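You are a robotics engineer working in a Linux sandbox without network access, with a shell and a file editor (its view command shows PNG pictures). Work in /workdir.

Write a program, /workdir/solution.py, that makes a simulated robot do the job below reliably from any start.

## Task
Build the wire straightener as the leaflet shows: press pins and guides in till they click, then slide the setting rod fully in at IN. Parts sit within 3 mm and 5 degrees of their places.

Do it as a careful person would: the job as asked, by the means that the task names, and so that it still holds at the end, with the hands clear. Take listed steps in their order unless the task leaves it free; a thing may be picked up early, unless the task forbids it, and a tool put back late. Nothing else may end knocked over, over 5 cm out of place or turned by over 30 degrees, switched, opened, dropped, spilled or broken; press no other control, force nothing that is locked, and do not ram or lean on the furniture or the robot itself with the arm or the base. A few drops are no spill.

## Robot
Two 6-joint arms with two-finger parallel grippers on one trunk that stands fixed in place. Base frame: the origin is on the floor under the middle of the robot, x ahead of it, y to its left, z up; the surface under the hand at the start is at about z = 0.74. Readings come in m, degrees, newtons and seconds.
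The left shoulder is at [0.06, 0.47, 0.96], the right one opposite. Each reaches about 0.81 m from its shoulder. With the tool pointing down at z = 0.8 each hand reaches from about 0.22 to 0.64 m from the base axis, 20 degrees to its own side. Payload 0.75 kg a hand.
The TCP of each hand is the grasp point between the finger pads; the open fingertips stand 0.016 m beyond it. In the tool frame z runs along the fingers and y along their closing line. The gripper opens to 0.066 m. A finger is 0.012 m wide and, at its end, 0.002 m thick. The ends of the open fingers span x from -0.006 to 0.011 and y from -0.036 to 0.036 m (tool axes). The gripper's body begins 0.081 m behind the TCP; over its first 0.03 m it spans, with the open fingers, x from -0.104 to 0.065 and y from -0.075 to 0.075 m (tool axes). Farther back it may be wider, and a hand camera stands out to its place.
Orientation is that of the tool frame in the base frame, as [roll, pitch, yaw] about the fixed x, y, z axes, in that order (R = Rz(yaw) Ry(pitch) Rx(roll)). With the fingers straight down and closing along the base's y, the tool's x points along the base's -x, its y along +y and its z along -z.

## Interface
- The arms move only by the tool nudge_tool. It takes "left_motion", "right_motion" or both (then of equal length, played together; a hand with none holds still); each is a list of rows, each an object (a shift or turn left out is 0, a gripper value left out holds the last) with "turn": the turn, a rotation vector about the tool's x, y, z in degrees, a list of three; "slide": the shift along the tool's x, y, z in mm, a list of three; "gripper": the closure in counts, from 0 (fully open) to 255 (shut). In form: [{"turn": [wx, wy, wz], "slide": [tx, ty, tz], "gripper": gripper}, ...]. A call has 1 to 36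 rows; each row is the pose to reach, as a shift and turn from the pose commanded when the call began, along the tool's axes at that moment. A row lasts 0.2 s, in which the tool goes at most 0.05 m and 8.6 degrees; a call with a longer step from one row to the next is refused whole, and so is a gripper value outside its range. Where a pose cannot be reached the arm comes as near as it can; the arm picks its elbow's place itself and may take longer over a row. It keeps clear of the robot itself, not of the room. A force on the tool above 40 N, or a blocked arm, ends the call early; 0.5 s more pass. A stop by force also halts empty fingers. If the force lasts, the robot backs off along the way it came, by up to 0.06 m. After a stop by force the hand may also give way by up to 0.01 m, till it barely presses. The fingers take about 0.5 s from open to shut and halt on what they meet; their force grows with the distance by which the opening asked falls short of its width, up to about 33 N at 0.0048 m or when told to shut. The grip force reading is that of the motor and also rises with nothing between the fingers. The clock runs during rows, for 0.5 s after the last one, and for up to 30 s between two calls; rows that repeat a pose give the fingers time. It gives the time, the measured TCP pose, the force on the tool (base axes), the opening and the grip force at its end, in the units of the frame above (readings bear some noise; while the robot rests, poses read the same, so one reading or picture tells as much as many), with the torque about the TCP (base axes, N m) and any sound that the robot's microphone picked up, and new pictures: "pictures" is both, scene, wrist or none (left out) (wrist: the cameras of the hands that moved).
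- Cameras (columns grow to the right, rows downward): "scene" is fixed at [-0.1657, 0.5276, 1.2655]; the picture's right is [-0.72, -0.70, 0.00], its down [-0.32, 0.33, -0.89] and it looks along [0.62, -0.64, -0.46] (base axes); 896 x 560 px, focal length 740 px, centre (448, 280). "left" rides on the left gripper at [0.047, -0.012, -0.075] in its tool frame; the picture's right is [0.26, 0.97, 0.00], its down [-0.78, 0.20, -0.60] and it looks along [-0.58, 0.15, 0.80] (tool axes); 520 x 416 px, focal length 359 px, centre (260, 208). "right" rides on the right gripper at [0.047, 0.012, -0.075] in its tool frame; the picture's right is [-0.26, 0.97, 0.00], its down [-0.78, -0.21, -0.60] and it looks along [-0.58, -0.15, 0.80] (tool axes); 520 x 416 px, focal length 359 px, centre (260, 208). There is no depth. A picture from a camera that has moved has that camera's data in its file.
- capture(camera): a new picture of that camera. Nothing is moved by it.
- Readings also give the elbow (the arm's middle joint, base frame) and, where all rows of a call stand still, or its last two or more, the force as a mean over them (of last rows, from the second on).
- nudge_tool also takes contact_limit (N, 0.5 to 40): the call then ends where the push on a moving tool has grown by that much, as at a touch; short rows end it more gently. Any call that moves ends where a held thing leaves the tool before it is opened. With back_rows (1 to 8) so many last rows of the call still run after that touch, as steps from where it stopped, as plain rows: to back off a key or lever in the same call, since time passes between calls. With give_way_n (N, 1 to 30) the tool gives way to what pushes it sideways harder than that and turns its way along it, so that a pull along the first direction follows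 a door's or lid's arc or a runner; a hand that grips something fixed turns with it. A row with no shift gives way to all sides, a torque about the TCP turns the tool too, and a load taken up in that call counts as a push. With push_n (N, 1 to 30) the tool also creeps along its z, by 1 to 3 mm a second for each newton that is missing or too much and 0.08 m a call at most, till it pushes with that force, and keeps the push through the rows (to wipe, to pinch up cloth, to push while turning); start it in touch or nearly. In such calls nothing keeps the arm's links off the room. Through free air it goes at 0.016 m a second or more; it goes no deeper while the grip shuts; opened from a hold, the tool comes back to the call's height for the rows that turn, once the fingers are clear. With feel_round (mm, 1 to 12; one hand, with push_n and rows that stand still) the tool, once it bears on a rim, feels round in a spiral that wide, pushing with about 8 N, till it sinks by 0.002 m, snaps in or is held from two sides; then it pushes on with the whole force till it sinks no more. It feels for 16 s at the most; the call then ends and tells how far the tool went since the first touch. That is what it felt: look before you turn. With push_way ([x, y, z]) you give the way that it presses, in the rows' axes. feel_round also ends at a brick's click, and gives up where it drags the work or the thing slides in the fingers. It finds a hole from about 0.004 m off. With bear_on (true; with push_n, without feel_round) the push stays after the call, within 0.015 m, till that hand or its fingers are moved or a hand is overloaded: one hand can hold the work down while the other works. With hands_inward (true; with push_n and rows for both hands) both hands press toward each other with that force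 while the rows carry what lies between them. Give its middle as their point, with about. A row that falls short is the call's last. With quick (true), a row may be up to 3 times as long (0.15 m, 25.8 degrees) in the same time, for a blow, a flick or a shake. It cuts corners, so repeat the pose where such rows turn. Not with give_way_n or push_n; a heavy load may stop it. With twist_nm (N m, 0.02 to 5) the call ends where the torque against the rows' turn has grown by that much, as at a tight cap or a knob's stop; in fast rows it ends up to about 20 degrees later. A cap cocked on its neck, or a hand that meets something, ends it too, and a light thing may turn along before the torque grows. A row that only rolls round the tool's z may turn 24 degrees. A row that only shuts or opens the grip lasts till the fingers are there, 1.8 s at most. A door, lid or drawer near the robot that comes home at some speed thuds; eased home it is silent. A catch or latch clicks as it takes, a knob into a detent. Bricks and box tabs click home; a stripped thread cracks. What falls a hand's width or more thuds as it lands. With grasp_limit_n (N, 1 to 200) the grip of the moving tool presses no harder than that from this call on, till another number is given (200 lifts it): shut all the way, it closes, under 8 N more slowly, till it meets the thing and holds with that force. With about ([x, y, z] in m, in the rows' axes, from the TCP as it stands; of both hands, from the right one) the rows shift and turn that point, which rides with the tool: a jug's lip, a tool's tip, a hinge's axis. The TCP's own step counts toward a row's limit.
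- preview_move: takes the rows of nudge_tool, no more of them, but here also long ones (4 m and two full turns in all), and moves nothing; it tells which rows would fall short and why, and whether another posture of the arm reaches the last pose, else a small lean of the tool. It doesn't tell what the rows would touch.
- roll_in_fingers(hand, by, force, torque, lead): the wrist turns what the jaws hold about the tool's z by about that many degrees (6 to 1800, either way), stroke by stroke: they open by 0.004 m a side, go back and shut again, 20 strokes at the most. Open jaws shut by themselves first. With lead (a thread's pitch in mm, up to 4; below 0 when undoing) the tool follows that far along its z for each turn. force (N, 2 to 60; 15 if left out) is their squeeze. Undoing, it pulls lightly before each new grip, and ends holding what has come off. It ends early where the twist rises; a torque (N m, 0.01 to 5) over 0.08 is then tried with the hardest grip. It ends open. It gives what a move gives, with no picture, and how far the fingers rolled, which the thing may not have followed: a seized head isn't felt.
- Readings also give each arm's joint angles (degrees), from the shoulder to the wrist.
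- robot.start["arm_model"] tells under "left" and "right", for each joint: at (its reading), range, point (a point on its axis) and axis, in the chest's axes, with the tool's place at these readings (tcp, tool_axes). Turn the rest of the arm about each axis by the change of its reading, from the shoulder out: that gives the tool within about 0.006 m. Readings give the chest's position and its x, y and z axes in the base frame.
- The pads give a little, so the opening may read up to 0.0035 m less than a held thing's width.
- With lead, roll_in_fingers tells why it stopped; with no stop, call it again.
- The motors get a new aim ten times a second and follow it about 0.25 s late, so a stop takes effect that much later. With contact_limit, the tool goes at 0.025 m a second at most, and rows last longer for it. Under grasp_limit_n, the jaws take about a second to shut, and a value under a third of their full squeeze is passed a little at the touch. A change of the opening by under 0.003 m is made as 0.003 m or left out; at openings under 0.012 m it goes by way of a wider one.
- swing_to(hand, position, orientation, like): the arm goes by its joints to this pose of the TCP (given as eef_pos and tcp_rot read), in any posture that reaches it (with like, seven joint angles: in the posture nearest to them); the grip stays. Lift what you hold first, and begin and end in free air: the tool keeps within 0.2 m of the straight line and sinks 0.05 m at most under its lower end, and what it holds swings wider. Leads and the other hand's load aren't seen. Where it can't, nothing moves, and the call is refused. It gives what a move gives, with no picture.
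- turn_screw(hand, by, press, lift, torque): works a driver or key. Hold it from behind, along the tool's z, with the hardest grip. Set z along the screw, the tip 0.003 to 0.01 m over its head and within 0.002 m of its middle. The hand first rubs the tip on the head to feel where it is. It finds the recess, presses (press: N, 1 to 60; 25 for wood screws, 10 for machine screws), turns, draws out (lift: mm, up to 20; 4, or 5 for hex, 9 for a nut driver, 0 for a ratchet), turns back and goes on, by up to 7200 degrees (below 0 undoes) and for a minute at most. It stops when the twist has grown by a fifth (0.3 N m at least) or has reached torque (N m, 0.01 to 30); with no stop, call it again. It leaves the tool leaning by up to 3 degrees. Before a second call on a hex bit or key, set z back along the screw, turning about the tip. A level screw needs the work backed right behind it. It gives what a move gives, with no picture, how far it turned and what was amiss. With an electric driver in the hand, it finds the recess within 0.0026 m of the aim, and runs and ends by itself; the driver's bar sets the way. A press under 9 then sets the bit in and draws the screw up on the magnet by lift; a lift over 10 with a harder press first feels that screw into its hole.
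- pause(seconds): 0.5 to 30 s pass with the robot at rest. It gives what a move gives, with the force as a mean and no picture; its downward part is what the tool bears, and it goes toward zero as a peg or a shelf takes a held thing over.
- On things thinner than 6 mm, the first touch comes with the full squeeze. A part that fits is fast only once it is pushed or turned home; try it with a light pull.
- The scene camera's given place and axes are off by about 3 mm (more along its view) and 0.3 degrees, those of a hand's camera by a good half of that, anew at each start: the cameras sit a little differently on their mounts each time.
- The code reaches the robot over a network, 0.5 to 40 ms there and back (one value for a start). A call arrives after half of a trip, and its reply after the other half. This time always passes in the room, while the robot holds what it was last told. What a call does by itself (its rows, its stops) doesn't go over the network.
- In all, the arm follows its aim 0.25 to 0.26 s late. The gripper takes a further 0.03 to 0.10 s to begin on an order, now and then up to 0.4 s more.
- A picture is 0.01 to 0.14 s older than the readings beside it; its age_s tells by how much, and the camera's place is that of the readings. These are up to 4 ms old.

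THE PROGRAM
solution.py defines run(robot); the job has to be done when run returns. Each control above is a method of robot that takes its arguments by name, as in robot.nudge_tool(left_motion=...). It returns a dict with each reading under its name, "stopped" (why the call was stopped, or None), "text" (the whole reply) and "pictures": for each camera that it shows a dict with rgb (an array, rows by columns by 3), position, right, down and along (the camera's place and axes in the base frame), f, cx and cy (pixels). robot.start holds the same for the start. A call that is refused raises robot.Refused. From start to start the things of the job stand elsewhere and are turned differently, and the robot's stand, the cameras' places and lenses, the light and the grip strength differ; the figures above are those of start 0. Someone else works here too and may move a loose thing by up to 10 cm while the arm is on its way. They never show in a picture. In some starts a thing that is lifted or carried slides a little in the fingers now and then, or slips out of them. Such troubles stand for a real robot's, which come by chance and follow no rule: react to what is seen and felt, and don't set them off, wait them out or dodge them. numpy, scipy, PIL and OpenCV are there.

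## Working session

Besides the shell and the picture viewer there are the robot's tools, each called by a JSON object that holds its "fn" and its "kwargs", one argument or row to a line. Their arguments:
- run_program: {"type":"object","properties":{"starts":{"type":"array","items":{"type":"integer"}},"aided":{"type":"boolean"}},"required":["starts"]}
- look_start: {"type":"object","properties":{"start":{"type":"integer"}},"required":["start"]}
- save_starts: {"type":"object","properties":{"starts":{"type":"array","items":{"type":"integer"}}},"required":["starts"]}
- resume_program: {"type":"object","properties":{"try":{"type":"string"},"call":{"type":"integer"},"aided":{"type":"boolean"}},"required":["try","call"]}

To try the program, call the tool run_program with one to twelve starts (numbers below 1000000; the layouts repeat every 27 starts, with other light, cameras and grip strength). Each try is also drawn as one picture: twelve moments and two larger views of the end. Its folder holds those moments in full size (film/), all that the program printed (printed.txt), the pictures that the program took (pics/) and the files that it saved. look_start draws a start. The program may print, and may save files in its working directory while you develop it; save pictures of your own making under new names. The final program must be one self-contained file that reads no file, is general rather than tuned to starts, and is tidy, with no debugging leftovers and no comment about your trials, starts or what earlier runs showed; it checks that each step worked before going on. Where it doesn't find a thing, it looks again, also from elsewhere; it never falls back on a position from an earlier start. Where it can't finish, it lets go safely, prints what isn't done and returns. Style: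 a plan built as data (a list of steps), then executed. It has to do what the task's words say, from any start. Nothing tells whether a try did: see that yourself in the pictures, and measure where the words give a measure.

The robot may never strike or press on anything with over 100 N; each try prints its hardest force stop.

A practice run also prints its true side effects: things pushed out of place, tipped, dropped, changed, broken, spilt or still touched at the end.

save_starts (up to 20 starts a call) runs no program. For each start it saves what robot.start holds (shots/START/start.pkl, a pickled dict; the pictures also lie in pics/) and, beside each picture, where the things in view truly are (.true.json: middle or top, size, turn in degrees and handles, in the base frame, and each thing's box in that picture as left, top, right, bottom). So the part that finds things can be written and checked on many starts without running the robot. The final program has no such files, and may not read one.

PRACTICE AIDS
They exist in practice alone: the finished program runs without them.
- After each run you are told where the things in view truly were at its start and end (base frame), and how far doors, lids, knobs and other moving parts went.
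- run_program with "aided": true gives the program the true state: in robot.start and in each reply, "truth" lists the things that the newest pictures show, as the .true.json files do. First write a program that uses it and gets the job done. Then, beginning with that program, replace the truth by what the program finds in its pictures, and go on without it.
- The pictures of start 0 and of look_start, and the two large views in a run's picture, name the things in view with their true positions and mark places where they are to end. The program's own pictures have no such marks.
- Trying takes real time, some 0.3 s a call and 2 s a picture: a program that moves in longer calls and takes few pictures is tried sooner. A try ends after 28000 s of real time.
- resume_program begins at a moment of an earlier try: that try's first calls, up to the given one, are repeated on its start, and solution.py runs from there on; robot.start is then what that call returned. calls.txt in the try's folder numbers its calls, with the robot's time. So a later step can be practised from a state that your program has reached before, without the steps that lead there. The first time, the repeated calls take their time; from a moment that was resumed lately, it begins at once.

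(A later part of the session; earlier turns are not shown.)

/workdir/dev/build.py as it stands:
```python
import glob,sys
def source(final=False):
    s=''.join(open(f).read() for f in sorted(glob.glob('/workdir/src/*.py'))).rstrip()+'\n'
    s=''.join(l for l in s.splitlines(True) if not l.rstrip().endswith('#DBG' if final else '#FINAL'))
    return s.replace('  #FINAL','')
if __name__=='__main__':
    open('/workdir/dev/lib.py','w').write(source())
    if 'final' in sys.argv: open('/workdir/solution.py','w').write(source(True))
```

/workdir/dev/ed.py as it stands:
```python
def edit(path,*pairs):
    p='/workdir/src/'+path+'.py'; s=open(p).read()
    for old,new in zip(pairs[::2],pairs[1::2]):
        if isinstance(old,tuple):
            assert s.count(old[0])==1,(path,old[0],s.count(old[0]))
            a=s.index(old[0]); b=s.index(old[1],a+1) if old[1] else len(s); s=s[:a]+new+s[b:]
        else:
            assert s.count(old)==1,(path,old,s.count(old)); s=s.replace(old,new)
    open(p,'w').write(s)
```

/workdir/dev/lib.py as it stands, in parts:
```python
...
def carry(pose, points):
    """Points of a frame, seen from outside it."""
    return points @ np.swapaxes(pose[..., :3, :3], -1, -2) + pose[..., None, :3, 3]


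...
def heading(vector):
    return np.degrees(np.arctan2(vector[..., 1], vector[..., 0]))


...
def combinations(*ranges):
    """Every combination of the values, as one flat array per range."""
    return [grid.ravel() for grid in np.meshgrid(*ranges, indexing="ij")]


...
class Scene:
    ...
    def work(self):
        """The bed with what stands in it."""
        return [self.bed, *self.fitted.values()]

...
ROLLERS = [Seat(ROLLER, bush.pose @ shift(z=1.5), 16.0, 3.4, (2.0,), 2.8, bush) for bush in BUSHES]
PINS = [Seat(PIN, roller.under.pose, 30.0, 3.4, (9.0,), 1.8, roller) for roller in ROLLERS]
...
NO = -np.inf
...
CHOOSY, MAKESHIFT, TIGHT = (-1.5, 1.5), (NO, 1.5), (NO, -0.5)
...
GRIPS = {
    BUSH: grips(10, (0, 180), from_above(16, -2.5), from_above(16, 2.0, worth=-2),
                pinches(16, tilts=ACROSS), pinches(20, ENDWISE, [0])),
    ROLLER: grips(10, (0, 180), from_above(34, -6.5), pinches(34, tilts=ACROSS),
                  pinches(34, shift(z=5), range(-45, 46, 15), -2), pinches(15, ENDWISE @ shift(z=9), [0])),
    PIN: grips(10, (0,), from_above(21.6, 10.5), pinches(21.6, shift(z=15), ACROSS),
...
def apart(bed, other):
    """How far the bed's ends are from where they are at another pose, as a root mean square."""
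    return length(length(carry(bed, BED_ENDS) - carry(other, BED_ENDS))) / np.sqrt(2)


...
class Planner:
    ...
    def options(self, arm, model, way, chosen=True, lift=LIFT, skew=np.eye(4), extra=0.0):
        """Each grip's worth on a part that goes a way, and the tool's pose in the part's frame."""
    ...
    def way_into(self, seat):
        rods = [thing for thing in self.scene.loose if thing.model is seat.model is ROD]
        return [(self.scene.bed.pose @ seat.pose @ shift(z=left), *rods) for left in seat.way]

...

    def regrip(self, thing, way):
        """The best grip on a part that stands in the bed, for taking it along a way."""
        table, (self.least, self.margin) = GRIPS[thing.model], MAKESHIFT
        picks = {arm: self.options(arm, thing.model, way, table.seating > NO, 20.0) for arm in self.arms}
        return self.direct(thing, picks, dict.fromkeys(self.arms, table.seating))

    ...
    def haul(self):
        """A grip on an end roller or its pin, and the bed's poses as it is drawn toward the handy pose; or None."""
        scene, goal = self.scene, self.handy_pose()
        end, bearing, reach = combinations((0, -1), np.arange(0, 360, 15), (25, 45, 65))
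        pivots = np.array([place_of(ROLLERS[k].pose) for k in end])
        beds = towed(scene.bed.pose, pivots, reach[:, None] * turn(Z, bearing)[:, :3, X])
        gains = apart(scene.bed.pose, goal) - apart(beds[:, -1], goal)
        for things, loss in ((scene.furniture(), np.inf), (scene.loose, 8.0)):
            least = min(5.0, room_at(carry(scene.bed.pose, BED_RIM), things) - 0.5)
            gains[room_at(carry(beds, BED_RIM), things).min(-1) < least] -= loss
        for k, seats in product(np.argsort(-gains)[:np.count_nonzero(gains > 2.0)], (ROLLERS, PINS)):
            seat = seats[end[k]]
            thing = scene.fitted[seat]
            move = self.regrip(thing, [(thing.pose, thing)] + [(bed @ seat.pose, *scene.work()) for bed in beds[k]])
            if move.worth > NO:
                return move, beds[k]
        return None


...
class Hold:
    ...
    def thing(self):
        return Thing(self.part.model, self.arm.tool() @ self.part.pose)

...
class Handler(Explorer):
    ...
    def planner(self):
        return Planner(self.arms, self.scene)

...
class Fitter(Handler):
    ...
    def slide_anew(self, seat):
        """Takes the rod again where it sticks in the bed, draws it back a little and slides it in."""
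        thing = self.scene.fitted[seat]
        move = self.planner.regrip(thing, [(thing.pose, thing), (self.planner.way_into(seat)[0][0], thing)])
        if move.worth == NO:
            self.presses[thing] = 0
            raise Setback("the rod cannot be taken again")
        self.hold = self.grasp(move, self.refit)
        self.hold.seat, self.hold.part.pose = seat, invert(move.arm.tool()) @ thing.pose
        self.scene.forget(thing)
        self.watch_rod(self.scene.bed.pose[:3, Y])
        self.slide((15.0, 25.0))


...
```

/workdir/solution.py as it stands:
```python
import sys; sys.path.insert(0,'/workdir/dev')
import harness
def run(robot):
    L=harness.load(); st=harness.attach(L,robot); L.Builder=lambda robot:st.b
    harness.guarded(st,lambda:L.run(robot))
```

```bash
cd /workdir; grep -E "HAUL|drag|hauled|gripped|SETBACK|^MOVE|heard|STOP|PRESSED|END" runs/024_start108/log.txt | sed -E 's/\[ +/[/g; s/  +/ /g' | cut -c1-170
```

```text
HAUL roller left [544.6 -22. 762. ] -1.27 -> [547.8 20.3 762. ] -28.15 worth 5.9 tilt 25
 gripped 32.8 of 34.0 from 54.0 [0.5 0.4 1.1]
 drag [3.2 7.5 -0. ] [1.2 4.8 0. ] [10.7, -20.3, -4.7] [-1.3 -0.2 0.5 2.9 0.5 -0.4] -0.8
 drag [2.9 4.5 -0. ] [1.9 6.4 0. ] [2.9, -13.8, -1.8] [-1.3 0. 0.1 3.7 0.3 0.1] -0.9
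 drag [3.1 4.1 -0. ] [2.5 7.2 0. ] [-0.8, -9.7, 0.5] [-1.5 0.1 0.1 4.9 0.2 -0.7] -1.1
 drag [4.5 5.8 -0. ] [3.1 8.1 0. ] [5.3, -20.1, -1.7] [-1.9 0.2 0.1 5.5 0.2 -0.1] -1.9
 drag [3.7 3.8 -0. ] [4. 9.2 0. ] [-6.2, -9.4, 4.4] [-1.9 0.2 0.1 6.5 -0. 0. ] -1.6
 drag [3.2 3.4 -0. ] [4.7 10. 0. ] [1.0, -19.2, 0.0] [-2. 0.3 0.3 7. -0.2 -0.1] -1.9
 drag [2.2 3.1 -0. ] [5.4 10.7 0. ] [-0.9, -17.5, 2.5] [-2.2 0.3 0.4 8. 0.1 -0.3] -1.6
 drag [-3.1 -3.5 -0. ] [5.8 11.3 0. ] [-1.9, -15.6, 4.4] [-1.7 0.5 0.1 8.8 0.4 0.2] -1.8
 drag [-1.9 1.3 -0. ] [5.2 10.6 0. ] [-1.2, -16.8, 5.9] [-2.1 0.4 0.5 8.3 0.8 0.3] -1.7
 hauled [552.2 16.3 762. ] -26.16
HAUL pin left [552.2 16.3 762. ] -26.16 -> [528.6 -16.5 762. ] -53.67 worth 3.9 tilt 45
 gripped 20.6 of 21.6 from 33.6 [1.2 0.9 -0.1]
 drag [-6.3 -8.4 0. ] [-2.5 -4.3 0. ] [5.2, 3.2, 2.1] [1. 0.1 0.1 -1.9 -0.3 0.7] 0.1
 drag [-6.4 -8.5 0. ] [-3.7 -6. 0. ] [0.6, 10.5, 5.2] [1.2 0.1 -0. -2.7 -0.1 0.7] 0.1
 drag [-6.4 -8.4 0. ] [-5. -7.7 0. ] [-0.1, 12.0, 5.6] [1.3 0.1 0.1 -3.8 -0.2 1.1] 0.2
 drag [-6.4 -8.3 -0. ] [-6.3 -9.4 0. ] [-0.9, 15.5, 4.1] [1.4 0.1 0.2 -5. -0.2 1.4] -0.0
 [STOPPED stopped in row 7 (left hand): the arm was blocked; the commanded pose is now the measured one]
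SETBACK Setback stopped in row 7 (left hand): the arm was blocked; the commanded pose is now the measured one
HAUL pin right [552.4 16.3 762. ] -26.26 -> [528.9 -16.5 762. ] -53.77 worth 3.3 tilt 50
 gripped 20.6 of 21.6 from 35.6 [1.3 0. 0.4]
 drag [-1.1 -1.7 -0. ] [-2.5 -4.3 0. ] [14.4, 15.7, -4.2] [-0. -0.4 0.7 -0.1 -0. 0.2] -0.4
 drag [-2.6 0.7 -0. ] [-2.7 -4.7 0. ] [15.5, 15.7, -5.6] [0.2 -0.3 0.5 -0.1 -0.1 0.1] -0.5
 drag [-3.6 1.9 -0. ] [-3.2 -4.5 0. ] [15.0, 14.7, -4.7] [0.4 -0.2 0.4 -0.3 0.3 -0.1] -0.3
 drag [-3.3 3. -0. ] [-3.9 -4.2 0. ] [15.9, 15.3, -4.1] [0.4 0. 0.1 -0.3 0.2 -0.5] -0.5
 drag [-3.5 2.4 -0. ] [-4.6 -3.5 0. ] [17.0, 16.0, -4.3] [0.5 -0. 0.4 -1.4 0.3 0.5] -0.4
 drag [-2.5 1.8 -0. ] [-5.3 -3.1 0. ] [16.1, 13.9, -3.1] [0.4 -0. 0.4 -1.5 0.1 -0.3] -0.5
 hauled [533.8 -18.3 762. ] -51.50
MOVE guide right [541.2 -246.1 762.3] [412.3 -238.6 762. ] worth 13.6 tilt 2 t 1248
 gripped 25.5 of 26.4 from 42.4 [-0.1 0.4 1. ]
MOVE guide right [413.8 -237.5 762.4] [382.3 -198.6 769.4] worth 17.0 tilt 38 t 1277
 gripped 17.4 of 17.6 from 33.6 [-0.3 -0.6 -2. ]
MOVE guide right [383.3 -201.4 769.6] final worth 15.4 tilt 35 t 1314
 gripped 11.6 of 12.0 from 28.0 [1.4 -0.5 0.7]
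 [heard: snap]
 PRESSED 0.5 of 1.4 1
MOVE guide right [590.2 -217.2 762.2] [572.3 -188.6 765. ] worth 13.6 tilt 46 t 1385
 gripped 25.5 of 26.4 from 42.4 [-2.4 0.3 0.3]
MOVE guide right [571.9 -188.2 765.2] final worth 12.8 tilt 50 t 1424
 gripped 11.6 of 12.0 from 28.0 [1.2 1.1 0.4]
 [heard: snap]
 PRESSED 2.3 of 1.4 1
 PRESSED 1.6 of 0.0 0
 PRESSED 0.6 of 0.0 0
MOVE rod left [396.4 82.4 770. ] final worth 19.2 tilt 14 t 1547
 gripped 11.6 of 13.0 from 33.0 [-1.4 1.1 0.6]
 gripped 11.6 of 13.0 from 29.0 [1. 0.1 0.9]
END cpu 34 sim 1728 calls 1141 rss 250
```

```bash
cd /workdir; head -c 1500 runs/024_start108/calls.txt; echo; tail -n 3 runs/023_start110/calls.txt | cut -c1-600; ls runs/023_start110/pics | wc -l; ls runs/023_start110/pics | head -8; cat runs/023_start110/pics/$(ls runs/023_start110/pics | grep json | sed -n 9p); df -h /workdir | tail -1
```

```text
1 2.4 s swing_to
2 4.2 s swing_to
3 4.2 s capture
4 7.1 s nudge_tool
5 10.6 s nudge_tool
6 12.4 s nudge_tool
7 14.0 s nudge_tool
8 15.6 s nudge_tool
9 18.2 s nudge_tool
10 20.6 s nudge_tool
11 24.8 s nudge_tool
12 27.8 s nudge_tool
13 28.5 s swing_to
14 30.7 s nudge_tool
15 36.8 s nudge_tool
16 38.8 s nudge_tool
17 42.4 s nudge_tool
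18 44.2 s nudge_tool
19 45.8 s nudge_tool
20 47.4 s nudge_tool
21 49.9 s nudge_tool
22 52.3 s nudge_tool
23 56.5 s nudge_tool
24 59.5 s nudge_tool
25 60.3 s swing_to
26 62.4 s nudge_tool
27 68.8 s nudge_tool
28 98.9 s nudge_tool
29 101.9 s nudge_tool
30 102.7 s nudge_tool
31 104.0 s nudge_tool
32 105.2 s nudge_tool
33 106.5 s nudge_tool
34 107.4 s nudge_tool
35 108.1 s nudge_tool
36 108.8 s nudge_tool
37 109.8 s nudge_tool
38 111.3 s nudge_tool
39 112.2 s swing_to
40 117.6 s nudge_tool
41 123.1 s nudge_tool
42 124.2 s nudge_tool
43 124.2 s capture
44 124.2 s capture
45 126.0 s nudge_tool
46 126.7 s nudge_tool
47 127.4 s nudge_tool
48 128.2 s nudge_tool
49 129.1 s nudge_tool
50 129.8 s nudge_tool
51 130.7 s nudge_tool
52 131.6 s nudge_tool
53 132.6 s nudge_tool
54 133.5 s nudge_tool
55 134.4 s nudge_tool
56 135.3 s nudge_tool
57 136.2 s nudge_tool
58 137.2 s nudge_tool
59 137.9 s nudge_tool
60 139.2 s nudge_tool
61 140.8 s nudge_tool
62 142.3 s nudge_tool
63 142.4 s capture
64 147.8 s nudge_tool
65 149.6 s swing_to
66 152.8 s nudge_tool
67 153.7 s nudge_tool
68 158.3 s nudge_tool
69 159.6 s nudge_tool
70 161.0 s nudge_tool
71 162.1 s nudge_tool
72 
1120 1815.2 s nudge_tool
1121 1816.0 s swing_to
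1122 1819.1 s nudge_tool
508
000_left.json
000_left.png
000_right.json
000_right.png
000_scene.json
000_scene.png
003_scene.json
003_scene.png
{"position": [0.526, -0.0158, 0.9956], "right": [-0.7688, -0.638, 0.0442], "down": [-0.6275, 0.7393, -0.2442], "along": [0.1232, -0.2154, -0.9687], "f": 358.8, "cx": 260.0, "cy": 208.0, "age_s": 0.017}/dev/vda        252G  8.3G   73G  11% /
```

```bash
cd /workdir/dev; export OMP_NUM_THREADS=1 OPENBLAS_NUM_THREADS=1; python - <<'E'
from ed import edit
edit('i_grips','''    def regrip(self, thing, way):
        """The best grip on a part that stands in the bed, for taking it along a way."""
        table, (self.least, self.margin) = GRIPS[thing.model], MAKESHIFT
        picks = {arm: self.options(arm, thing.model, way, table.seating > NO, 20.0) for arm in self.arms}
''','''    def regrip(self, thing, way, arms):
        """The best grip of some arms on a part that stands in the bed, for taking it along a way."""
        table, (self.least, self.margin) = GRIPS[thing.model], MAKESHIFT
        picks = {arm: self.options(arm, thing.model, way, table.seating > NO, 20.0) for arm in arms}
''',
'''        end, bearing, reach = combinations((0, -1), np.arange(0, 360, 15), (25, 45, 65))
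''','''        end, hand, bearing, reach = combinations((0, -1), (0, 1), np.arange(0, 360, 15), (25, 45, 65))
''','''        gains = apart(scene.bed.pose, goal) - apart(beds[:, -1], goal)
''','''        outward = heading(carry(scene.bed.pose, pivots) - np.array([arm.shoulder for arm in self.arms])[hand])
        strength = 1.0 - 0.8 * np.sin(np.radians(bearing - outward)) ** 4   # an arm is soft across its reach
        gains = strength * (apart(scene.bed.pose, goal) - apart(beds[:, -1], goal))
''','''            move = self.regrip(thing, [(thing.pose, thing)] + [(bed @ seat.pose, *scene.work()) for bed in beds[k]])
''','''            way = [(thing.pose, thing)] + [(bed @ seat.pose, *scene.work()) for bed in beds[k]]
            move = self.regrip(thing, way, [self.arms[hand[k]]])
''','(scene.loose, 8.0)','(scene.loose, 6.0)','gains > 2.0','gains > 1.5')
edit('m_work','''        move = self.planner.regrip(thing, [(thing.pose, thing), (self.planner.way_into(seat)[0][0], thing)])
''','''        move = self.planner.regrip(thing, [(thing.pose, thing), (self.planner.way_into(seat)[0][0], thing)], self.arms)
''')
E
python build.py; python hl.py
```

```text
0 3s HrP w5 t35 d65/28->(549 20 -28) HrP w3 t50 d65/162->(526 -13 -56) GUIDE GUIDE ROD
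1 3s HrP w4 t45 d65/38->(561 -20 -145) GUIDE GUIDE HlP w2 t55 d45/26->(562 -57 -131) HlP w3 t50 d65/168->(522 -42 -105) ROD
4 5s HlR w4 t45 d65/157->(532 -45 -0) HrR w4 t30 d65/130->(530 -84 -28) GUIDE GUIDE HrR w4 t30 d45/1->(547 -62 -47) ROD
5 1s HrR w5 t30 d65/144->(533 -126 -77) GUIDE GUIDE ROD
8 3s HrR w4 t35 d65/160->(482 -13 134) HrR w6 t15 d25/178->(473 -27 124) GUIDE GUIDE ROD
10 1s GUIDE GUIDE HlP w6 t40 d65/161->(544 49 -91) ROD
17 2s GUIDE GUIDE HlR w7 t0 d25/178->(477 153 75) ROD
19 4s HlR w6 t20 d65/31->(543 29 -163) HlR w-1 t35 d65/160->(515 62 -137) GUIDE GUIDE HlR w4 t30 d45/32->(542 56 -118) ROD
```

```bash
cd /workdir/dev; export OMP_NUM_THREADS=1 OPENBLAS_NUM_THREADS=1; python - <<'E'
from ed import edit
edit('i_grips',('''        for k, seats in product(np.argsort(-gains)''','''        return None'''),'''        for k in np.argsort(-gains)[:np.count_nonzero(gains > 1.5)]:
            for seat, least in ((ROLLERS[end[k]], 2.5), (PINS[end[k]], 1.0)):   # drawn low down, the bed tips less
                thing = scene.fitted[seat]
                way = [(thing.pose, thing)] + [(bed @ seat.pose, *scene.work()) for bed in beds[k]]
                move = self.regrip(thing, way, [self.arms[hand[k]]])
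                if move.worth > least:
                    return move, beds[k]
''')
E
python build.py; python hl.py; python p1.py 19 6 | cut -c1-900; mkdir -p ../old/v23; cp ../src/*.py ../old/v23/
```

```text
0 3s HrP w5 t35 d65/28->(549 20 -28) HrP w3 t50 d65/162->(526 -13 -56) GUIDE GUIDE ROD
1 3s HrP w4 t45 d65/38->(561 -20 -145) GUIDE GUIDE HlP w2 t55 d45/26->(562 -57 -131) HlP w3 t50 d65/168->(522 -42 -105) ROD
4 5s HlR w4 t45 d65/157->(532 -45 -0) HrR w4 t30 d65/130->(530 -84 -28) GUIDE GUIDE HrR w4 t30 d45/1->(547 -62 -47) ROD
5 1s HrR w5 t30 d65/144->(533 -126 -77) GUIDE GUIDE ROD
8 3s HrR w4 t35 d65/160->(482 -13 134) HrR w6 t15 d25/178->(473 -27 124) GUIDE GUIDE ROD
10 1s GUIDE GUIDE HlP w6 t40 d65/161->(544 49 -91) ROD
17 2s GUIDE GUIDE HlR w7 t0 d25/178->(477 153 75) ROD
19 5s HlR w6 t20 d65/31->(543 29 -163) HlP w5 t40 d65/160->(515 62 -137) GUIDE GUIDE HlR w4 t30 d45/32->(542 56 -118) ROD
19 45s 3 bL35/18 bL20/19 bL19/19 bL10/20 bL6/19 rL1/18 rL20/15 rL21/14 rL10/16 rL15/15 pL40/17pl30 pL39/16pl20 pR40/17pl20 pR45/16pl10 pR44/16pl10 (-inf) Hl-163 (3.5) Hl-137 (5.8) gR>21/19 (5.8) gL20/16pl20 (9.1) gR>*1/17 (9.1) gR55/11pl10 (-inf) Hl-118 (8.3) roL0/18<75>pl61
6 39s 2 bL40/18 bL25/18 bL15/19[0.97 0.44 290] bL25/18 bL60/15 rL35/13 rL25/15 rL20/15 rL26/14 rL14/15 pR35/18pr30 pL45/17pl20 pL34/16pl10 pR35/18pl20 pL29/16pl10 (6.6) gR31/16pr20 (9.4) gR>34/17 (9.4) gL20/18pl0 (9.3) roL14/19<32>pl60
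```

{"fn": "run_program", "kwargs": {
  "starts": [1000,1009,1018,1003,1016,1005,1008,1010,1011,1013]
}}

```text
start 1000: the program ran to its end; ended at 1633 s after 1099 calls; force stops 1, the hardest at 42 N; side effects: none; picture: runs/025_start1000/film.png
truly, at the start (base frame, m): orange straightener bed middle [0.543, -0.054, 0.751], turned -172.0 degrees; long bronze bush middle [0.451, 0.035, 0.75], turned -160.0 degrees; white grooved roller middle [0.639, 0.105, 0.763], turned -115.0 degrees; long bronze bush middle [0.64, 0.047, 0.75], turned 39.0 degrees; white grooved roller middle [0.544, 0.079, 0.763], turned -101.0 degrees; long bronze bush middle [0.694, 0.186, 0.75], turned -155.0 degrees; white grooved roller middle [0.335, -0.017, 0.747], turned -115.0 degrees; long bronze bush middle [0.441, 0.172, 0.766], turned -2.0 degrees; white grooved roller middle [0.537, 0.233, 0.747], turned 99.0 degrees; long bronze bush middle [0.61, 0.186, 0.766], turned 142.0 degrees; white grooved roller middle [0.308, 0.171, 0.747], turned 12.0 degrees; red-handled setting rod middle [0.396, -0.05, 0.77], turned -180.0 degrees; steel axle pin middle [0.309, -0.208, 0.749], turned -78.0 degrees; steel axle pin middle [0.409, -0.327, 0.749], turned 175.0 degrees; steel axle pin middle [0.444, -0.212, 0.764], turned 53.0 degrees; steel axle pin middle [0.591, -0.34, 0.749], turned 58.0 degrees
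truly, at the end (base frame, m): orange straightener bed middle [0.538, -0.03, 0.751], turned -122.0 degrees; white grooved roller middle [0.526, -0.081, 0.769], turned 130.0 degrees; long bronze bush middle [0.526, -0.081, 0.768], turned 84.0 degrees; white grooved roller middle [0.51, -0.041, 0.769], turned -73.0 degrees; white grooved roller middle [0.579, 0.003, 0.769], turned 16.0 degrees; white grooved roller middle [0.553, -0.039, 0.769], turned -8.0 degrees; white grooved roller middle [0.536, 0.001, 0.769], turned -48.0 degrees; red-handled setting rod middle [0.544, -0.021, 0.769], turned 148.0 degrees; steel axle pin middle [0.552, -0.039, 0.768], turned -71.0 degrees; steel axle pin middle [0.526, -0.081, 0.768], turned -53.0 degrees; steel axle pin middle [0.579, 0.003, 0.768], turned -106.0 degrees; steel axle pin middle [0.51, -0.042, 0.768], turned -29.0 degrees; steel axle pin middle [0.537, 0.001, 0.768], turned -172.0 degrees; brass wire guide middle [0.58, 0.037, 0.765], turned -122.0 degrees; brass wire guide middle [0.495, -0.097, 0.765], turned -122.0 degrees; red timer cam middle [0.368, -0.438, 0.762], turned -101.0 degrees
The wire straightener is built.

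start 1009: the program ran to its end; ended at 1614 s after 1041 calls; force stops 0; side effects: none; picture: runs/025_start1009/film.png
truly, at the start (base frame, m): orange straightener bed middle [0.587, 0.048, 0.751], turned -117.0 degrees; long bronze bush middle [0.472, 0.06, 0.75], turned -101.0 degrees; white grooved roller middle [0.343, 0.195, 0.763], turned 93.0 degrees; long bronze bush middle [0.555, 0.332, 0.75], turned -96.0 degrees; white grooved roller middle [0.319, 0.02, 0.747], turned 97.0 degrees; long bronze bush middle [0.506, 0.283, 0.766], turned 16.0 degrees; white grooved roller middle [0.635, 0.323, 0.747], turned -114.0 degrees; long bronze bush middle [0.574, 0.282, 0.766], turned 96.0 degrees; white grooved roller middle [0.312, 0.096, 0.747], turned 4.0 degrees; long bronze bush middle [0.617, 0.242, 0.766], turned -159.0 degrees; white grooved roller middle [0.473, 0.116, 0.747], turned -11.0 degrees; red-handled setting rod middle [0.391, 0.041, 0.77], turned -180.0 degrees; steel axle pin middle [0.329, -0.064, 0.749], turned 86.0 degrees; steel axle pin middle [0.408, -0.229, 0.764], turned -176.0 degrees; steel axle pin middle [0.464, -0.029, 0.749], turned -158.0 degrees; steel axle pin middle [0.469, -0.217, 0.764], turned -64.0 degrees
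truly, at the end (base frame, m): orange straightener bed middle [0.549, 0.057, 0.751], turned -94.0 degrees; white grooved roller middle [0.57, 0.105, 0.769], turned -88.0 degrees; white grooved roller middle [0.533, 0.083, 0.769], turned -158.0 degrees; white grooved roller middle [0.529, 0.033, 0.769], turned -95.0 degrees; white grooved roller middle [0.566, 0.055, 0.769], turned -161.0 degrees; white grooved roller middle [0.562, 0.006, 0.769], turned 115.0 degrees; red-handled setting rod middle [0.55, 0.068, 0.769], turned 176.0 degrees; steel axle pin middle [0.566, 0.056, 0.769], turned -124.0 degrees; steel axle pin middle [0.57, 0.105, 0.768], turned 40.0 degrees; steel axle pin middle [0.529, 0.033, 0.769], turned 164.0 degrees; steel axle pin middle [0.533, 0.083, 0.768], turned -24.0 degrees; steel axle pin middle [0.562, 0.006, 0.768], turned -3.0 degrees; brass wire guide middle [0.555, 0.136, 0.765], turned 86.0 degrees; brass wire guide middle [0.543, -0.022, 0.765], turned -94.0 degrees; flanged bronze bush middle [0.37, -0.403, 0.754], turned -84.0 degrees; yellow timer cam middle [0.429, -0.401, 0.763], turned -72.0 degrees
The wire straightener is built.

start 1018: the program ran to its end; ended at 1585 s after 1069 calls; force stops 0; side effects: none; picture: runs/025_start1018/film.png
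truly, at the start (base frame, m): orange straightener bed middle [0.539, 0.063, 0.751], turned 168.0 degrees; long bronze bush middle [0.505, 0.253, 0.766], turned -162.0 degrees; white grooved roller middle [0.54, 0.313, 0.756], turned -174.0 degrees; long bronze bush middle [0.363, 0.268, 0.766], turned -139.0 degrees; white grooved roller middle [0.311, 0.07, 0.747], turned 46.0 degrees; long bronze bush middle [0.302, 0.128, 0.75], turned -61.0 degrees; white grooved roller middle [0.419, 0.194, 0.763], turned 3.0 degrees; long bronze bush middle [0.33, 0.338, 0.75], turned 170.0 degrees; white grooved roller middle [0.528, 0.178, 0.763], turned 150.0 degrees; long bronze bush middle [0.376, 0.318, 0.75], turned -122.0 degrees; white grooved roller middle [0.659, 0.33, 0.747], turned 157.0 degrees; red-handled setting rod middle [0.394, 0.043, 0.77], turned 180.0 degrees; steel axle pin middle [0.325, -0.049, 0.749], turned -12.0 degrees; steel axle pin middle [0.365, -0.245, 0.749], turned -1.0 degrees; steel axle pin middle [0.444, -0.112, 0.764], turned 53.0 degrees; steel axle pin middle [0.444, -0.178, 0.764], turned -75.0 degrees
truly, at the end (base frame, m): orange straightener bed middle [0.524, 0.075, 0.751], turned -132.0 degrees; white grooved roller middle [0.538, 0.063, 0.769], turned -35.0 degrees; white grooved roller middle [0.495, 0.068, 0.769], turned 49.0 degrees; white grooved roller middle [0.504, 0.026, 0.769], turned -130.0 degrees; red-handled setting rod middle [0.532, 0.083, 0.769], turned 138.0 degrees; steel axle pin middle [0.495, 0.068, 0.768], turned -62.0 degrees; steel axle pin middle [0.504, 0.026, 0.768], turned -82.0 degrees; steel axle pin middle [0.528, 0.105, 0.768], turned -94.0 degrees; brass wire guide middle [0.471,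 0.016, 0.765], turned -132.0 degrees; flanged bronze bush middle [0.37, -0.403, 0.754], turned -84.0 degrees; yellow timer cam middle [0.429, -0.401, 0.763], turned -72.0 degrees; red timer cam middle [0.368, -0.338, 0.762], turned -101.0 degrees; white top bearing middle [0.43, -0.337, 0.756], turned 34.0 degrees; aluminium bearing bridge middle [0.395, -0.555, 0.764], turned -90.0 degrees; brass cam collar middle [0.49, -0.403, 0.76], turned 53.0 degrees; black timer cam middle [0.489, -0.339, 0.762], turned -98.0 degrees
The wire straightener is built.

start 1003: the program ran to its end; ended at 1599 s after 1125 calls; force stops 0; side effects: none; picture: runs/025_start1003/film.png
truly, at the start (base frame, m): orange straightener bed middle [0.551, -0.079, 0.751], turned 26.0 degrees; long bronze bush middle [0.642, 0.232, 0.75], turned 123.0 degrees; white grooved roller middle [0.519, 0.21, 0.757], turned -171.0 degrees; long bronze bush middle [0.473, 0.022, 0.75], turned 17.0 degrees; white grooved roller middle [0.529, 0.051, 0.747], turned 120.0 degrees; long bronze bush middle [0.584, -0.22, 0.766], turned 97.0 degrees; white grooved roller middle [0.585, 0.072, 0.763], turned -10.0 degrees; long bronze bush middle [0.38, 0.115, 0.766], turned 171.0 degrees; white grooved roller middle [0.34, 0.062, 0.757], turned -72.0 degrees; long bronze bush middle [0.533, 0.119, 0.766], turned 61.0 degrees; white grooved roller middle [0.59, 0.198, 0.763], turned 40.0 degrees; red-handled setting rod middle [0.394, -0.058, 0.77], turned 178.0 degrees; steel axle pin middle [0.327, -0.288, 0.749], turned -92.0 degrees; steel axle pin middle [0.37, -0.377, 0.749], turned -48.0 degrees; steel axle pin middle [0.444, -0.212, 0.764], turned 53.0 degrees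; steel axle pin middle [0.436, -0.341, 0.749], turned 171.0 degrees
truly, at the end (base frame, m): orange straightener bed middle [0.548, -0.059, 0.751], turned -43.0 degrees; long bronze bush middle [0.523, -0.012, 0.768], turned 74.0 degrees; white grooved roller middle [0.56, -0.046, 0.769], turned 96.0 degrees; white grooved roller middle [0.554, -0.089, 0.769], turned 35.0 degrees; white grooved roller middle [0.518, -0.054, 0.769], turned -89.0 degrees; white grooved roller middle [0.596, -0.08, 0.769], turned 10.0 degrees; white grooved roller middle [0.523, -0.012, 0.769], turned 39.0 degrees; red-handled setting rod middle [0.54, -0.051, 0.769], turned 47.0 degrees; steel axle pin middle [0.523, -0.012, 0.768], turned -123.0 degrees; steel axle pin middle [0.518, -0.054, 0.768], turned 135.0 degrees; steel axle pin middle [0.596, -0.08, 0.768], turned -162.0 degrees; steel axle pin middle [0.56, -0.046, 0.768], turned -153.0 degrees; steel axle pin middle [0.554, -0.088, 0.768], turned 175.0 degrees; brass wire guide middle [0.49, -0.004, 0.765], turned 137.0 degrees; brass wire guide middle [0.605, -0.113, 0.765], turned -43.0 degrees; red timer cam middle [0.368, -0.438, 0.762], turned -101.0 degrees
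The wire straightener is built.

start 1016: the program ran to its end; ended at 2028 s after 1258 calls; force stops 0; side effects: straightener guide1 on the floor; picture: runs/025_start1016/film.png
truly, at the start (base frame, m): orange straightener bed middle [0.486, 0.145, 0.751], turned 86.0 degrees; long bronze bush middle [0.565, 0.234, 0.75], turned 57.0 degrees; white grooved roller middle [0.668, 0.394, 0.747], turned 89.0 degrees; long bronze bush middle [0.553, 0.424, 0.748], turned -179.0 degrees; white grooved roller middle [0.467, 0.283, 0.763], turned -143.0 degrees; long bronze bush middle [0.452, 0.432, 0.75], turned -87.0 degrees; white grooved roller middle [0.341, 0.425, 0.747], turned -47.0 degrees; long bronze bush middle [0.305, 0.234, 0.75], turned -7.0 degrees; white grooved roller middle [0.642, 0.161, 0.747], turned -67.0 degrees; long bronze bush middle [0.56, 0.333, 0.766], turned 66.0 degrees; white grooved roller middle [0.607, 0.35, 0.763], turned 99.0 degrees; red-handled setting rod middle [0.37, 0.143, 0.77], turned -179.0 degrees; steel axle pin middle [0.322, -0.004, 0.749], turned 143.0 degrees; steel axle pin middle [0.363, -0.165, 0.749], turned -34.0 degrees; steel axle pin middle [0.444, -0.012, 0.764], turned 53.0 degrees; steel axle pin middle [0.436, -0.157, 0.749], turned -59.0 degrees
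truly, at the end (base frame, m): orange straightener bed middle [0.493, 0.259, 0.751], turned -18.0 degrees; white grooved roller middle [0.499, 0.276, 0.769], turned 9.0 degrees; white grooved roller middle [0.512, 0.235, 0.769], turned 78.0 degrees; white grooved roller middle [0.546, 0.26, 0.769], turned -163.0 degrees; white grooved roller middle [0.451, 0.291, 0.769], turned -64.0 degrees; white grooved roller middle [0.464, 0.251, 0.769], turned -124.0 degrees; red-handled setting rod middle [0.442, -0.155, 0.745], turned -89.0 degrees; steel axle pin middle [0.451, 0.291, 0.768], turned 123.0 degrees; steel axle pin middle [0.546, 0.26, 0.769], turned -179.0 degrees; steel axle pin middle [0.512, 0.235, 0.77], turned -39.0 degrees; steel axle pin middle [0.499, 0.276, 0.769], turned 126.0 degrees; steel axle pin middle [0.464, 0.25, 0.768], turned 162.0 degrees; brass wire guide middle [0.568, 0.235, 0.767], turned -18.0 degrees; aluminium bearing bridge middle [0.395, -0.455, 0.764], turned -90.0 degrees; grey kit board middle [0.395, -0.455, 0.75], turned -90.0 degrees; flanged bronze bush middle [0.37, -0.303, 0.754], turned -84.0 degrees
GAVE UP (dev limit)

start 1005: the program ran to its end; ended at 1354 s after 939 calls; force stops 0; side effects: none; picture: runs/025_start1005/film.png
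truly, at the start (base frame, m): orange straightener bed middle [0.54, 0.045, 0.751], turned -90.0 degrees; long bronze bush middle [0.412, 0.329, 0.75], turned -137.0 degrees; white grooved roller middle [0.56, 0.244, 0.763], turned -8.0 degrees; long bronze bush middle [0.481, 0.105, 0.75], turned -25.0 degrees; white grooved roller middle [0.63, 0.12, 0.747], turned 105.0 degrees; long bronze bush middle [0.428, 0.142, 0.75], turned -141.0 degrees; white grooved roller middle [0.634, 0.206, 0.763], turned -149.0 degrees; long bronze bush middle [0.542, 0.33, 0.748], turned 9.0 degrees; white grooved roller middle [0.503, 0.181, 0.763], turned 115.0 degrees; long bronze bush middle [0.349, 0.33, 0.75], turned -172.0 degrees; white grooved roller middle [0.634, 0.326, 0.747], turned 19.0 degrees; red-handled setting rod middle [0.394, 0.043, 0.77], turned 180.0 degrees; steel axle pin middle [0.317, -0.011, 0.749], turned 28.0 degrees; steel axle pin middle [0.336, -0.14, 0.749], turned -83.0 degrees; steel axle pin middle [0.483, -0.135, 0.764], turned 43.0 degrees; steel axle pin middle [0.471, -0.2, 0.764], turned -85.0 degrees
truly, at the end (base frame, m): orange straightener bed middle [0.541, 0.044, 0.751], turned -91.0 degrees; white grooved roller middle [0.557, -0.006, 0.769], turned 49.0 degrees; white grooved roller middle [0.523, 0.069, 0.769], turned 20.0 degrees; white grooved roller middle [0.558, 0.044, 0.769], turned 178.0 degrees; white grooved roller middle [0.559, 0.094, 0.769], turned 109.0 degrees; white grooved roller middle [0.522, 0.019, 0.769], turned 51.0 degrees; red-handled setting rod middle [0.541, 0.055, 0.769], turned 179.0 degrees; steel axle pin middle [0.523, 0.02, 0.768], turned 76.0 degrees; steel axle pin middle [0.558, 0.044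, 0.768], turned 117.0 degrees; steel axle pin middle [0.524, 0.07, 0.768], turned -40.0 degrees; steel axle pin middle [0.557, -0.006, 0.768], turned 151.0 degrees; steel axle pin middle [0.559, 0.094, 0.768], turned 128.0 degrees; brass wire guide middle [0.542, 0.123, 0.765], turned 89.0 degrees; brass wire guide middle [0.539, -0.035, 0.765], turned -91.0 degrees; flanged bronze bush middle [0.37, -0.403, 0.754], turned -84.0 degrees; yellow timer cam middle [0.429, -0.401, 0.763], turned -72.0 degrees
The wire straightener is built.

start 1008: the program ran to its end; ended at 1426 s after 942 calls; force stops 0; side effects: none; picture: runs/025_start1008/film.png
truly, at the start (base frame, m): orange straightener bed middle [0.54, -0.005, 0.751], turned -90.0 degrees; long bronze bush middle [0.535, 0.283, 0.75], turned 180.0 degrees; white grooved roller middle [0.617, 0.102, 0.747], turned 92.0 degrees; long bronze bush middle [0.318, -0.042, 0.75], turned -128.0 degrees; white grooved roller middle [0.339, 0.281, 0.747], turned 104.0 degrees; long bronze bush middle [0.469, 0.147, 0.766], turned 156.0 degrees; white grooved roller middle [0.343, 0.193, 0.763], turned 18.0 degrees; long bronze bush middle [0.634, -0.063, 0.75], turned 172.0 degrees; white grooved roller middle [0.634, 0.281, 0.747], turned 75.0 degrees; long bronze bush middle [0.511, -0.12, 0.75], turned -12.0 degrees; white grooved roller middle [0.332, 0.092, 0.747], turned -176.0 degrees; red-handled setting rod middle [0.394, -0.007, 0.77], turned 180.0 degrees; steel axle pin middle [0.322, -0.176, 0.749], turned 92.0 degrees; steel axle pin middle [0.404, -0.303, 0.749], turned 46.0 degrees; steel axle pin middle [0.463, -0.12, 0.749], turned -10.0 degrees; steel axle pin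 middle [0.444, -0.228, 0.764], turned -75.0 degrees
truly, at the end (base frame, m): orange straightener bed middle [0.542, -0.007, 0.751], turned -93.0 degrees; white grooved roller middle [0.526, 0.018, 0.769], turned 93.0 degrees; white grooved roller middle [0.562, 0.042, 0.769], turned -100.0 degrees; white grooved roller middle [0.56, -0.008, 0.769], turned -152.0 degrees; white grooved roller middle [0.523, -0.031, 0.769], turned 121.0 degrees; white grooved roller middle [0.557, -0.058, 0.769], turned 180.0 degrees; red-handled setting rod middle [0.543, 0.004, 0.769], turned 177.0 degrees; steel axle pin middle [0.557, -0.058, 0.768], turned -90.0 degrees; steel axle pin middle [0.524, -0.031, 0.768], turned 164.0 degrees; steel axle pin middle [0.526, 0.019, 0.768], turned -165.0 degrees; steel axle pin middle [0.562, 0.042, 0.768], turned 66.0 degrees; steel axle pin middle [0.56, -0.008, 0.768], turned -28.0 degrees; brass wire guide middle [0.538, -0.086, 0.765], turned -93.0 degrees; brass wire guide middle [0.546, 0.072, 0.765], turned 87.0 degrees; red timer cam middle [0.368, -0.388, 0.762], turned -101.0 degrees; flanged bronze bush middle [0.37, -0.453, 0.754], turned -84.0 degrees
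The wire straightener is built.

start 1010: the program ran to its end; ended at 1428 s after 997 calls; force stops 0; side effects: none; picture: runs/025_start1010/film.png
truly, at the start (base frame, m): orange straightener bed middle [0.547, -0.04, 0.751], turned -96.0 degrees; long bronze bush middle [0.648, 0.055, 0.75], turned -148.0 degrees; white grooved roller middle [0.317, 0.245, 0.747], turned -126.0 degrees; long bronze bush middle [0.475, 0.004, 0.75], turned -74.0 degrees; white grooved roller middle [0.436, 0.208, 0.763], turned -136.0 degrees; long bronze bush middle [0.474, 0.153, 0.766], turned 90.0 degrees; white grooved roller middle [0.691, 0.196, 0.747], turned -118.0 degrees; long bronze bush middle [0.336, 0.037, 0.75], turned 172.0 degrees; white grooved roller middle [0.522, 0.228, 0.747], turned -59.0 degrees; long bronze bush middle [0.376, 0.136, 0.766], turned 48.0 degrees; white grooved roller middle [0.588, 0.186, 0.763], turned 55.0 degrees; red-handled setting rod middle [0.394, -0.049, 0.77], turned 176.0 degrees; steel axle pin middle [0.396, -0.209, 0.764], turned 158.0 degrees; steel axle pin middle [0.417, -0.358, 0.749], turned -9.0 degrees; steel axle pin middle [0.458, -0.21, 0.764], turned 52.0 degrees; steel axle pin middle [0.489, -0.357, 0.749], turned 179.0 degrees
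truly, at the end (base frame, m): orange straightener bed middle [0.547, -0.04, 0.751], turned -96.0 degrees; white grooved roller middle [0.565, -0.042, 0.769], turned 88.0 degrees; white grooved roller middle [0.57, 0.008, 0.769], turned -31.0 degrees; white grooved roller middle [0.527, -0.063, 0.769], turned 167.0 degrees; white grooved roller middle [0.559, -0.092, 0.769], turned -45.0 degrees; long bronze bush middle [0.57, 0.008, 0.768], turned 173.0 degrees; white grooved roller middle [0.533, -0.013, 0.769], turned -9.0 degrees; red-handled setting rod middle [0.549, -0.029, 0.769], turned 174.0 degrees; steel axle pin middle [0.57, 0.008, 0.768], turned 31.0 degrees; steel axle pin middle [0.527, -0.063, 0.768], turned -106.0 degrees; steel axle pin middle [0.565, -0.042, 0.768], turned -72.0 degrees; steel axle pin middle [0.533, -0.013, 0.768], turned -87.0 degrees; steel axle pin middle [0.559, -0.092, 0.768], turned -109.0 degrees; brass wire guide middle [0.539, -0.118, 0.765], turned -96.0 degrees; brass wire guide middle [0.556, 0.039, 0.765], turned 84.0 degrees; red timer cam middle [0.368, -0.438, 0.762], turned -101.0 degrees
The wire straightener is built.

start 1011: the program ran to its end; ended at 1425 s after 954 calls; force stops 0; side effects: none; picture: runs/025_start1011/film.png
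truly, at the start (base frame, m): orange straightener bed middle [0.54, 0.045, 0.751], turned -90.0 degrees; long bronze bush middle [0.472, 0.015, 0.75], turned -8.0 degrees; white grooved roller middle [0.37, 0.324, 0.747], turned 47.0 degrees; long bronze bush middle [0.459, 0.338, 0.75], turned 131.0 degrees; white grooved roller middle [0.618, 0.19, 0.763], turned 20.0 degrees; long bronze bush middle [0.45, 0.148, 0.748], turned -180.0 degrees; white grooved roller middle [0.614, 0.055, 0.747], turned -18.0 degrees; long bronze bush middle [0.353, 0.171, 0.766], turned 74.0 degrees; white grooved roller middle [0.55, 0.237, 0.763], turned -72.0 degrees; long bronze bush middle [0.327, 0.245, 0.75], turned -175.0 degrees; white grooved roller middle [0.607, 0.332, 0.747], turned -106.0 degrees; red-handled setting rod middle [0.387, 0.036, 0.77], turned 173.0 degrees; steel axle pin middle [0.321, -0.08, 0.749], turned -50.0 degrees; steel axle pin middle [0.336, -0.166, 0.749], turned 130.0 degrees; steel axle pin middle [0.461, -0.023, 0.749], turned -1.0 degrees; steel axle pin middle [0.483, -0.207, 0.764], turned -82.0 degrees
truly, at the end (base frame, m): orange straightener bed middle [0.54, 0.045, 0.751], turned -90.0 degrees; white grooved roller middle [0.558, -0.006, 0.769], turned -103.0 degrees; white grooved roller middle [0.558, 0.045, 0.769], turned -5.0 degrees; white grooved roller middle [0.558, 0.094, 0.769], turned 26.0 degrees; white grooved roller middle [0.522, 0.02, 0.769], turned -67.0 degrees; white grooved roller middle [0.523, 0.07, 0.769], turned -85.0 degrees; red-handled setting rod middle [0.54, 0.056, 0.769], turned 180.0 degrees; steel axle pin middle [0.523, 0.07, 0.768], turned -110.0 degrees; steel axle pin middle [0.523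, 0.02, 0.768], turned -121.0 degrees; steel axle pin middle [0.558, 0.095, 0.768], turned 130.0 degrees; steel axle pin middle [0.558, 0.045, 0.768], turned -164.0 degrees; steel axle pin middle [0.557, -0.005, 0.768], turned 170.0 degrees; brass wire guide middle [0.541, 0.124, 0.765], turned 90.0 degrees; brass wire guide middle [0.54, -0.034, 0.765], turned -90.0 degrees; flanged bronze bush middle [0.37, -0.403, 0.754], turned -84.0 degrees; yellow timer cam middle [0.429, -0.401, 0.763], turned -72.0 degrees
The wire straightener is built.

start 1013: the program ran to its end; ended at 1316 s after 912 calls; force stops 0; side effects: none; picture: runs/025_start1013/film.png
truly, at the start (base frame, m): orange straightener bed middle [0.566, -0.001, 0.751], turned -89.0 degrees; long bronze bush middle [0.44, -0.09, 0.75], turned -2.0 degrees; white grooved roller middle [0.55, 0.125, 0.763], turned -3.0 degrees; long bronze bush middle [0.47, 0.272, 0.75], turned 60.0 degrees; white grooved roller middle [0.463, 0.032, 0.747], turned -145.0 degrees; long bronze bush middle [0.639, -0.052, 0.75], turned -37.0 degrees; white grooved roller middle [0.669, 0.274, 0.747], turned -132.0 degrees; long bronze bush middle [0.546, 0.175, 0.766], turned 6.0 degrees; white grooved roller middle [0.456, 0.122, 0.763], turned 58.0 degrees; long bronze bush middle [0.648, 0.142, 0.75], turned 66.0 degrees; white grooved roller middle [0.324, 0.164, 0.755], turned -1.0 degrees; red-handled setting rod middle [0.363, -0.008, 0.77], turned 179.0 degrees; steel axle pin middle [0.313, -0.138, 0.749], turned -57.0 degrees; steel axle pin middle [0.339, -0.253, 0.749], turned 96.0 degrees; steel axle pin middle [0.444, -0.162, 0.764], turned 53.0 degrees; steel axle pin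 middle [0.433, -0.302, 0.749], turned -10.0 degrees
truly, at the end (base frame, m): orange straightener bed middle [0.567, -0.003, 0.751], turned -91.0 degrees; white grooved roller middle [0.55, 0.022, 0.769], turned -89.0 degrees; white grooved roller middle [0.584, -0.053, 0.769], turned -138.0 degrees; white grooved roller middle [0.586, 0.047, 0.769], turned -150.0 degrees; white grooved roller middle [0.549, -0.028, 0.769], turned 2.0 degrees; white grooved roller middle [0.585, -0.003, 0.769], turned 176.0 degrees; red-handled setting rod middle [0.568, 0.008, 0.769], turned -1.0 degrees; steel axle pin middle [0.586, 0.047, 0.768], turned 97.0 degrees; steel axle pin middle [0.551, 0.023, 0.768], turned -113.0 degrees; steel axle pin middle [0.584, -0.053, 0.768], turned -67.0 degrees; steel axle pin middle [0.55, -0.028, 0.768], turned -153.0 degrees; steel axle pin middle [0.585, -0.003, 0.768], turned 164.0 degrees; brass wire guide middle [0.569, 0.076, 0.765], turned 89.0 degrees; brass wire guide middle [0.566, -0.082, 0.765], turned -91.0 degrees; red timer cam middle [0.368, -0.388, 0.762], turned -101.0 degrees; flanged bronze bush middle [0.37, -0.453, 0.754], turned -84.0 degrees
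The wire straightener is built.
```

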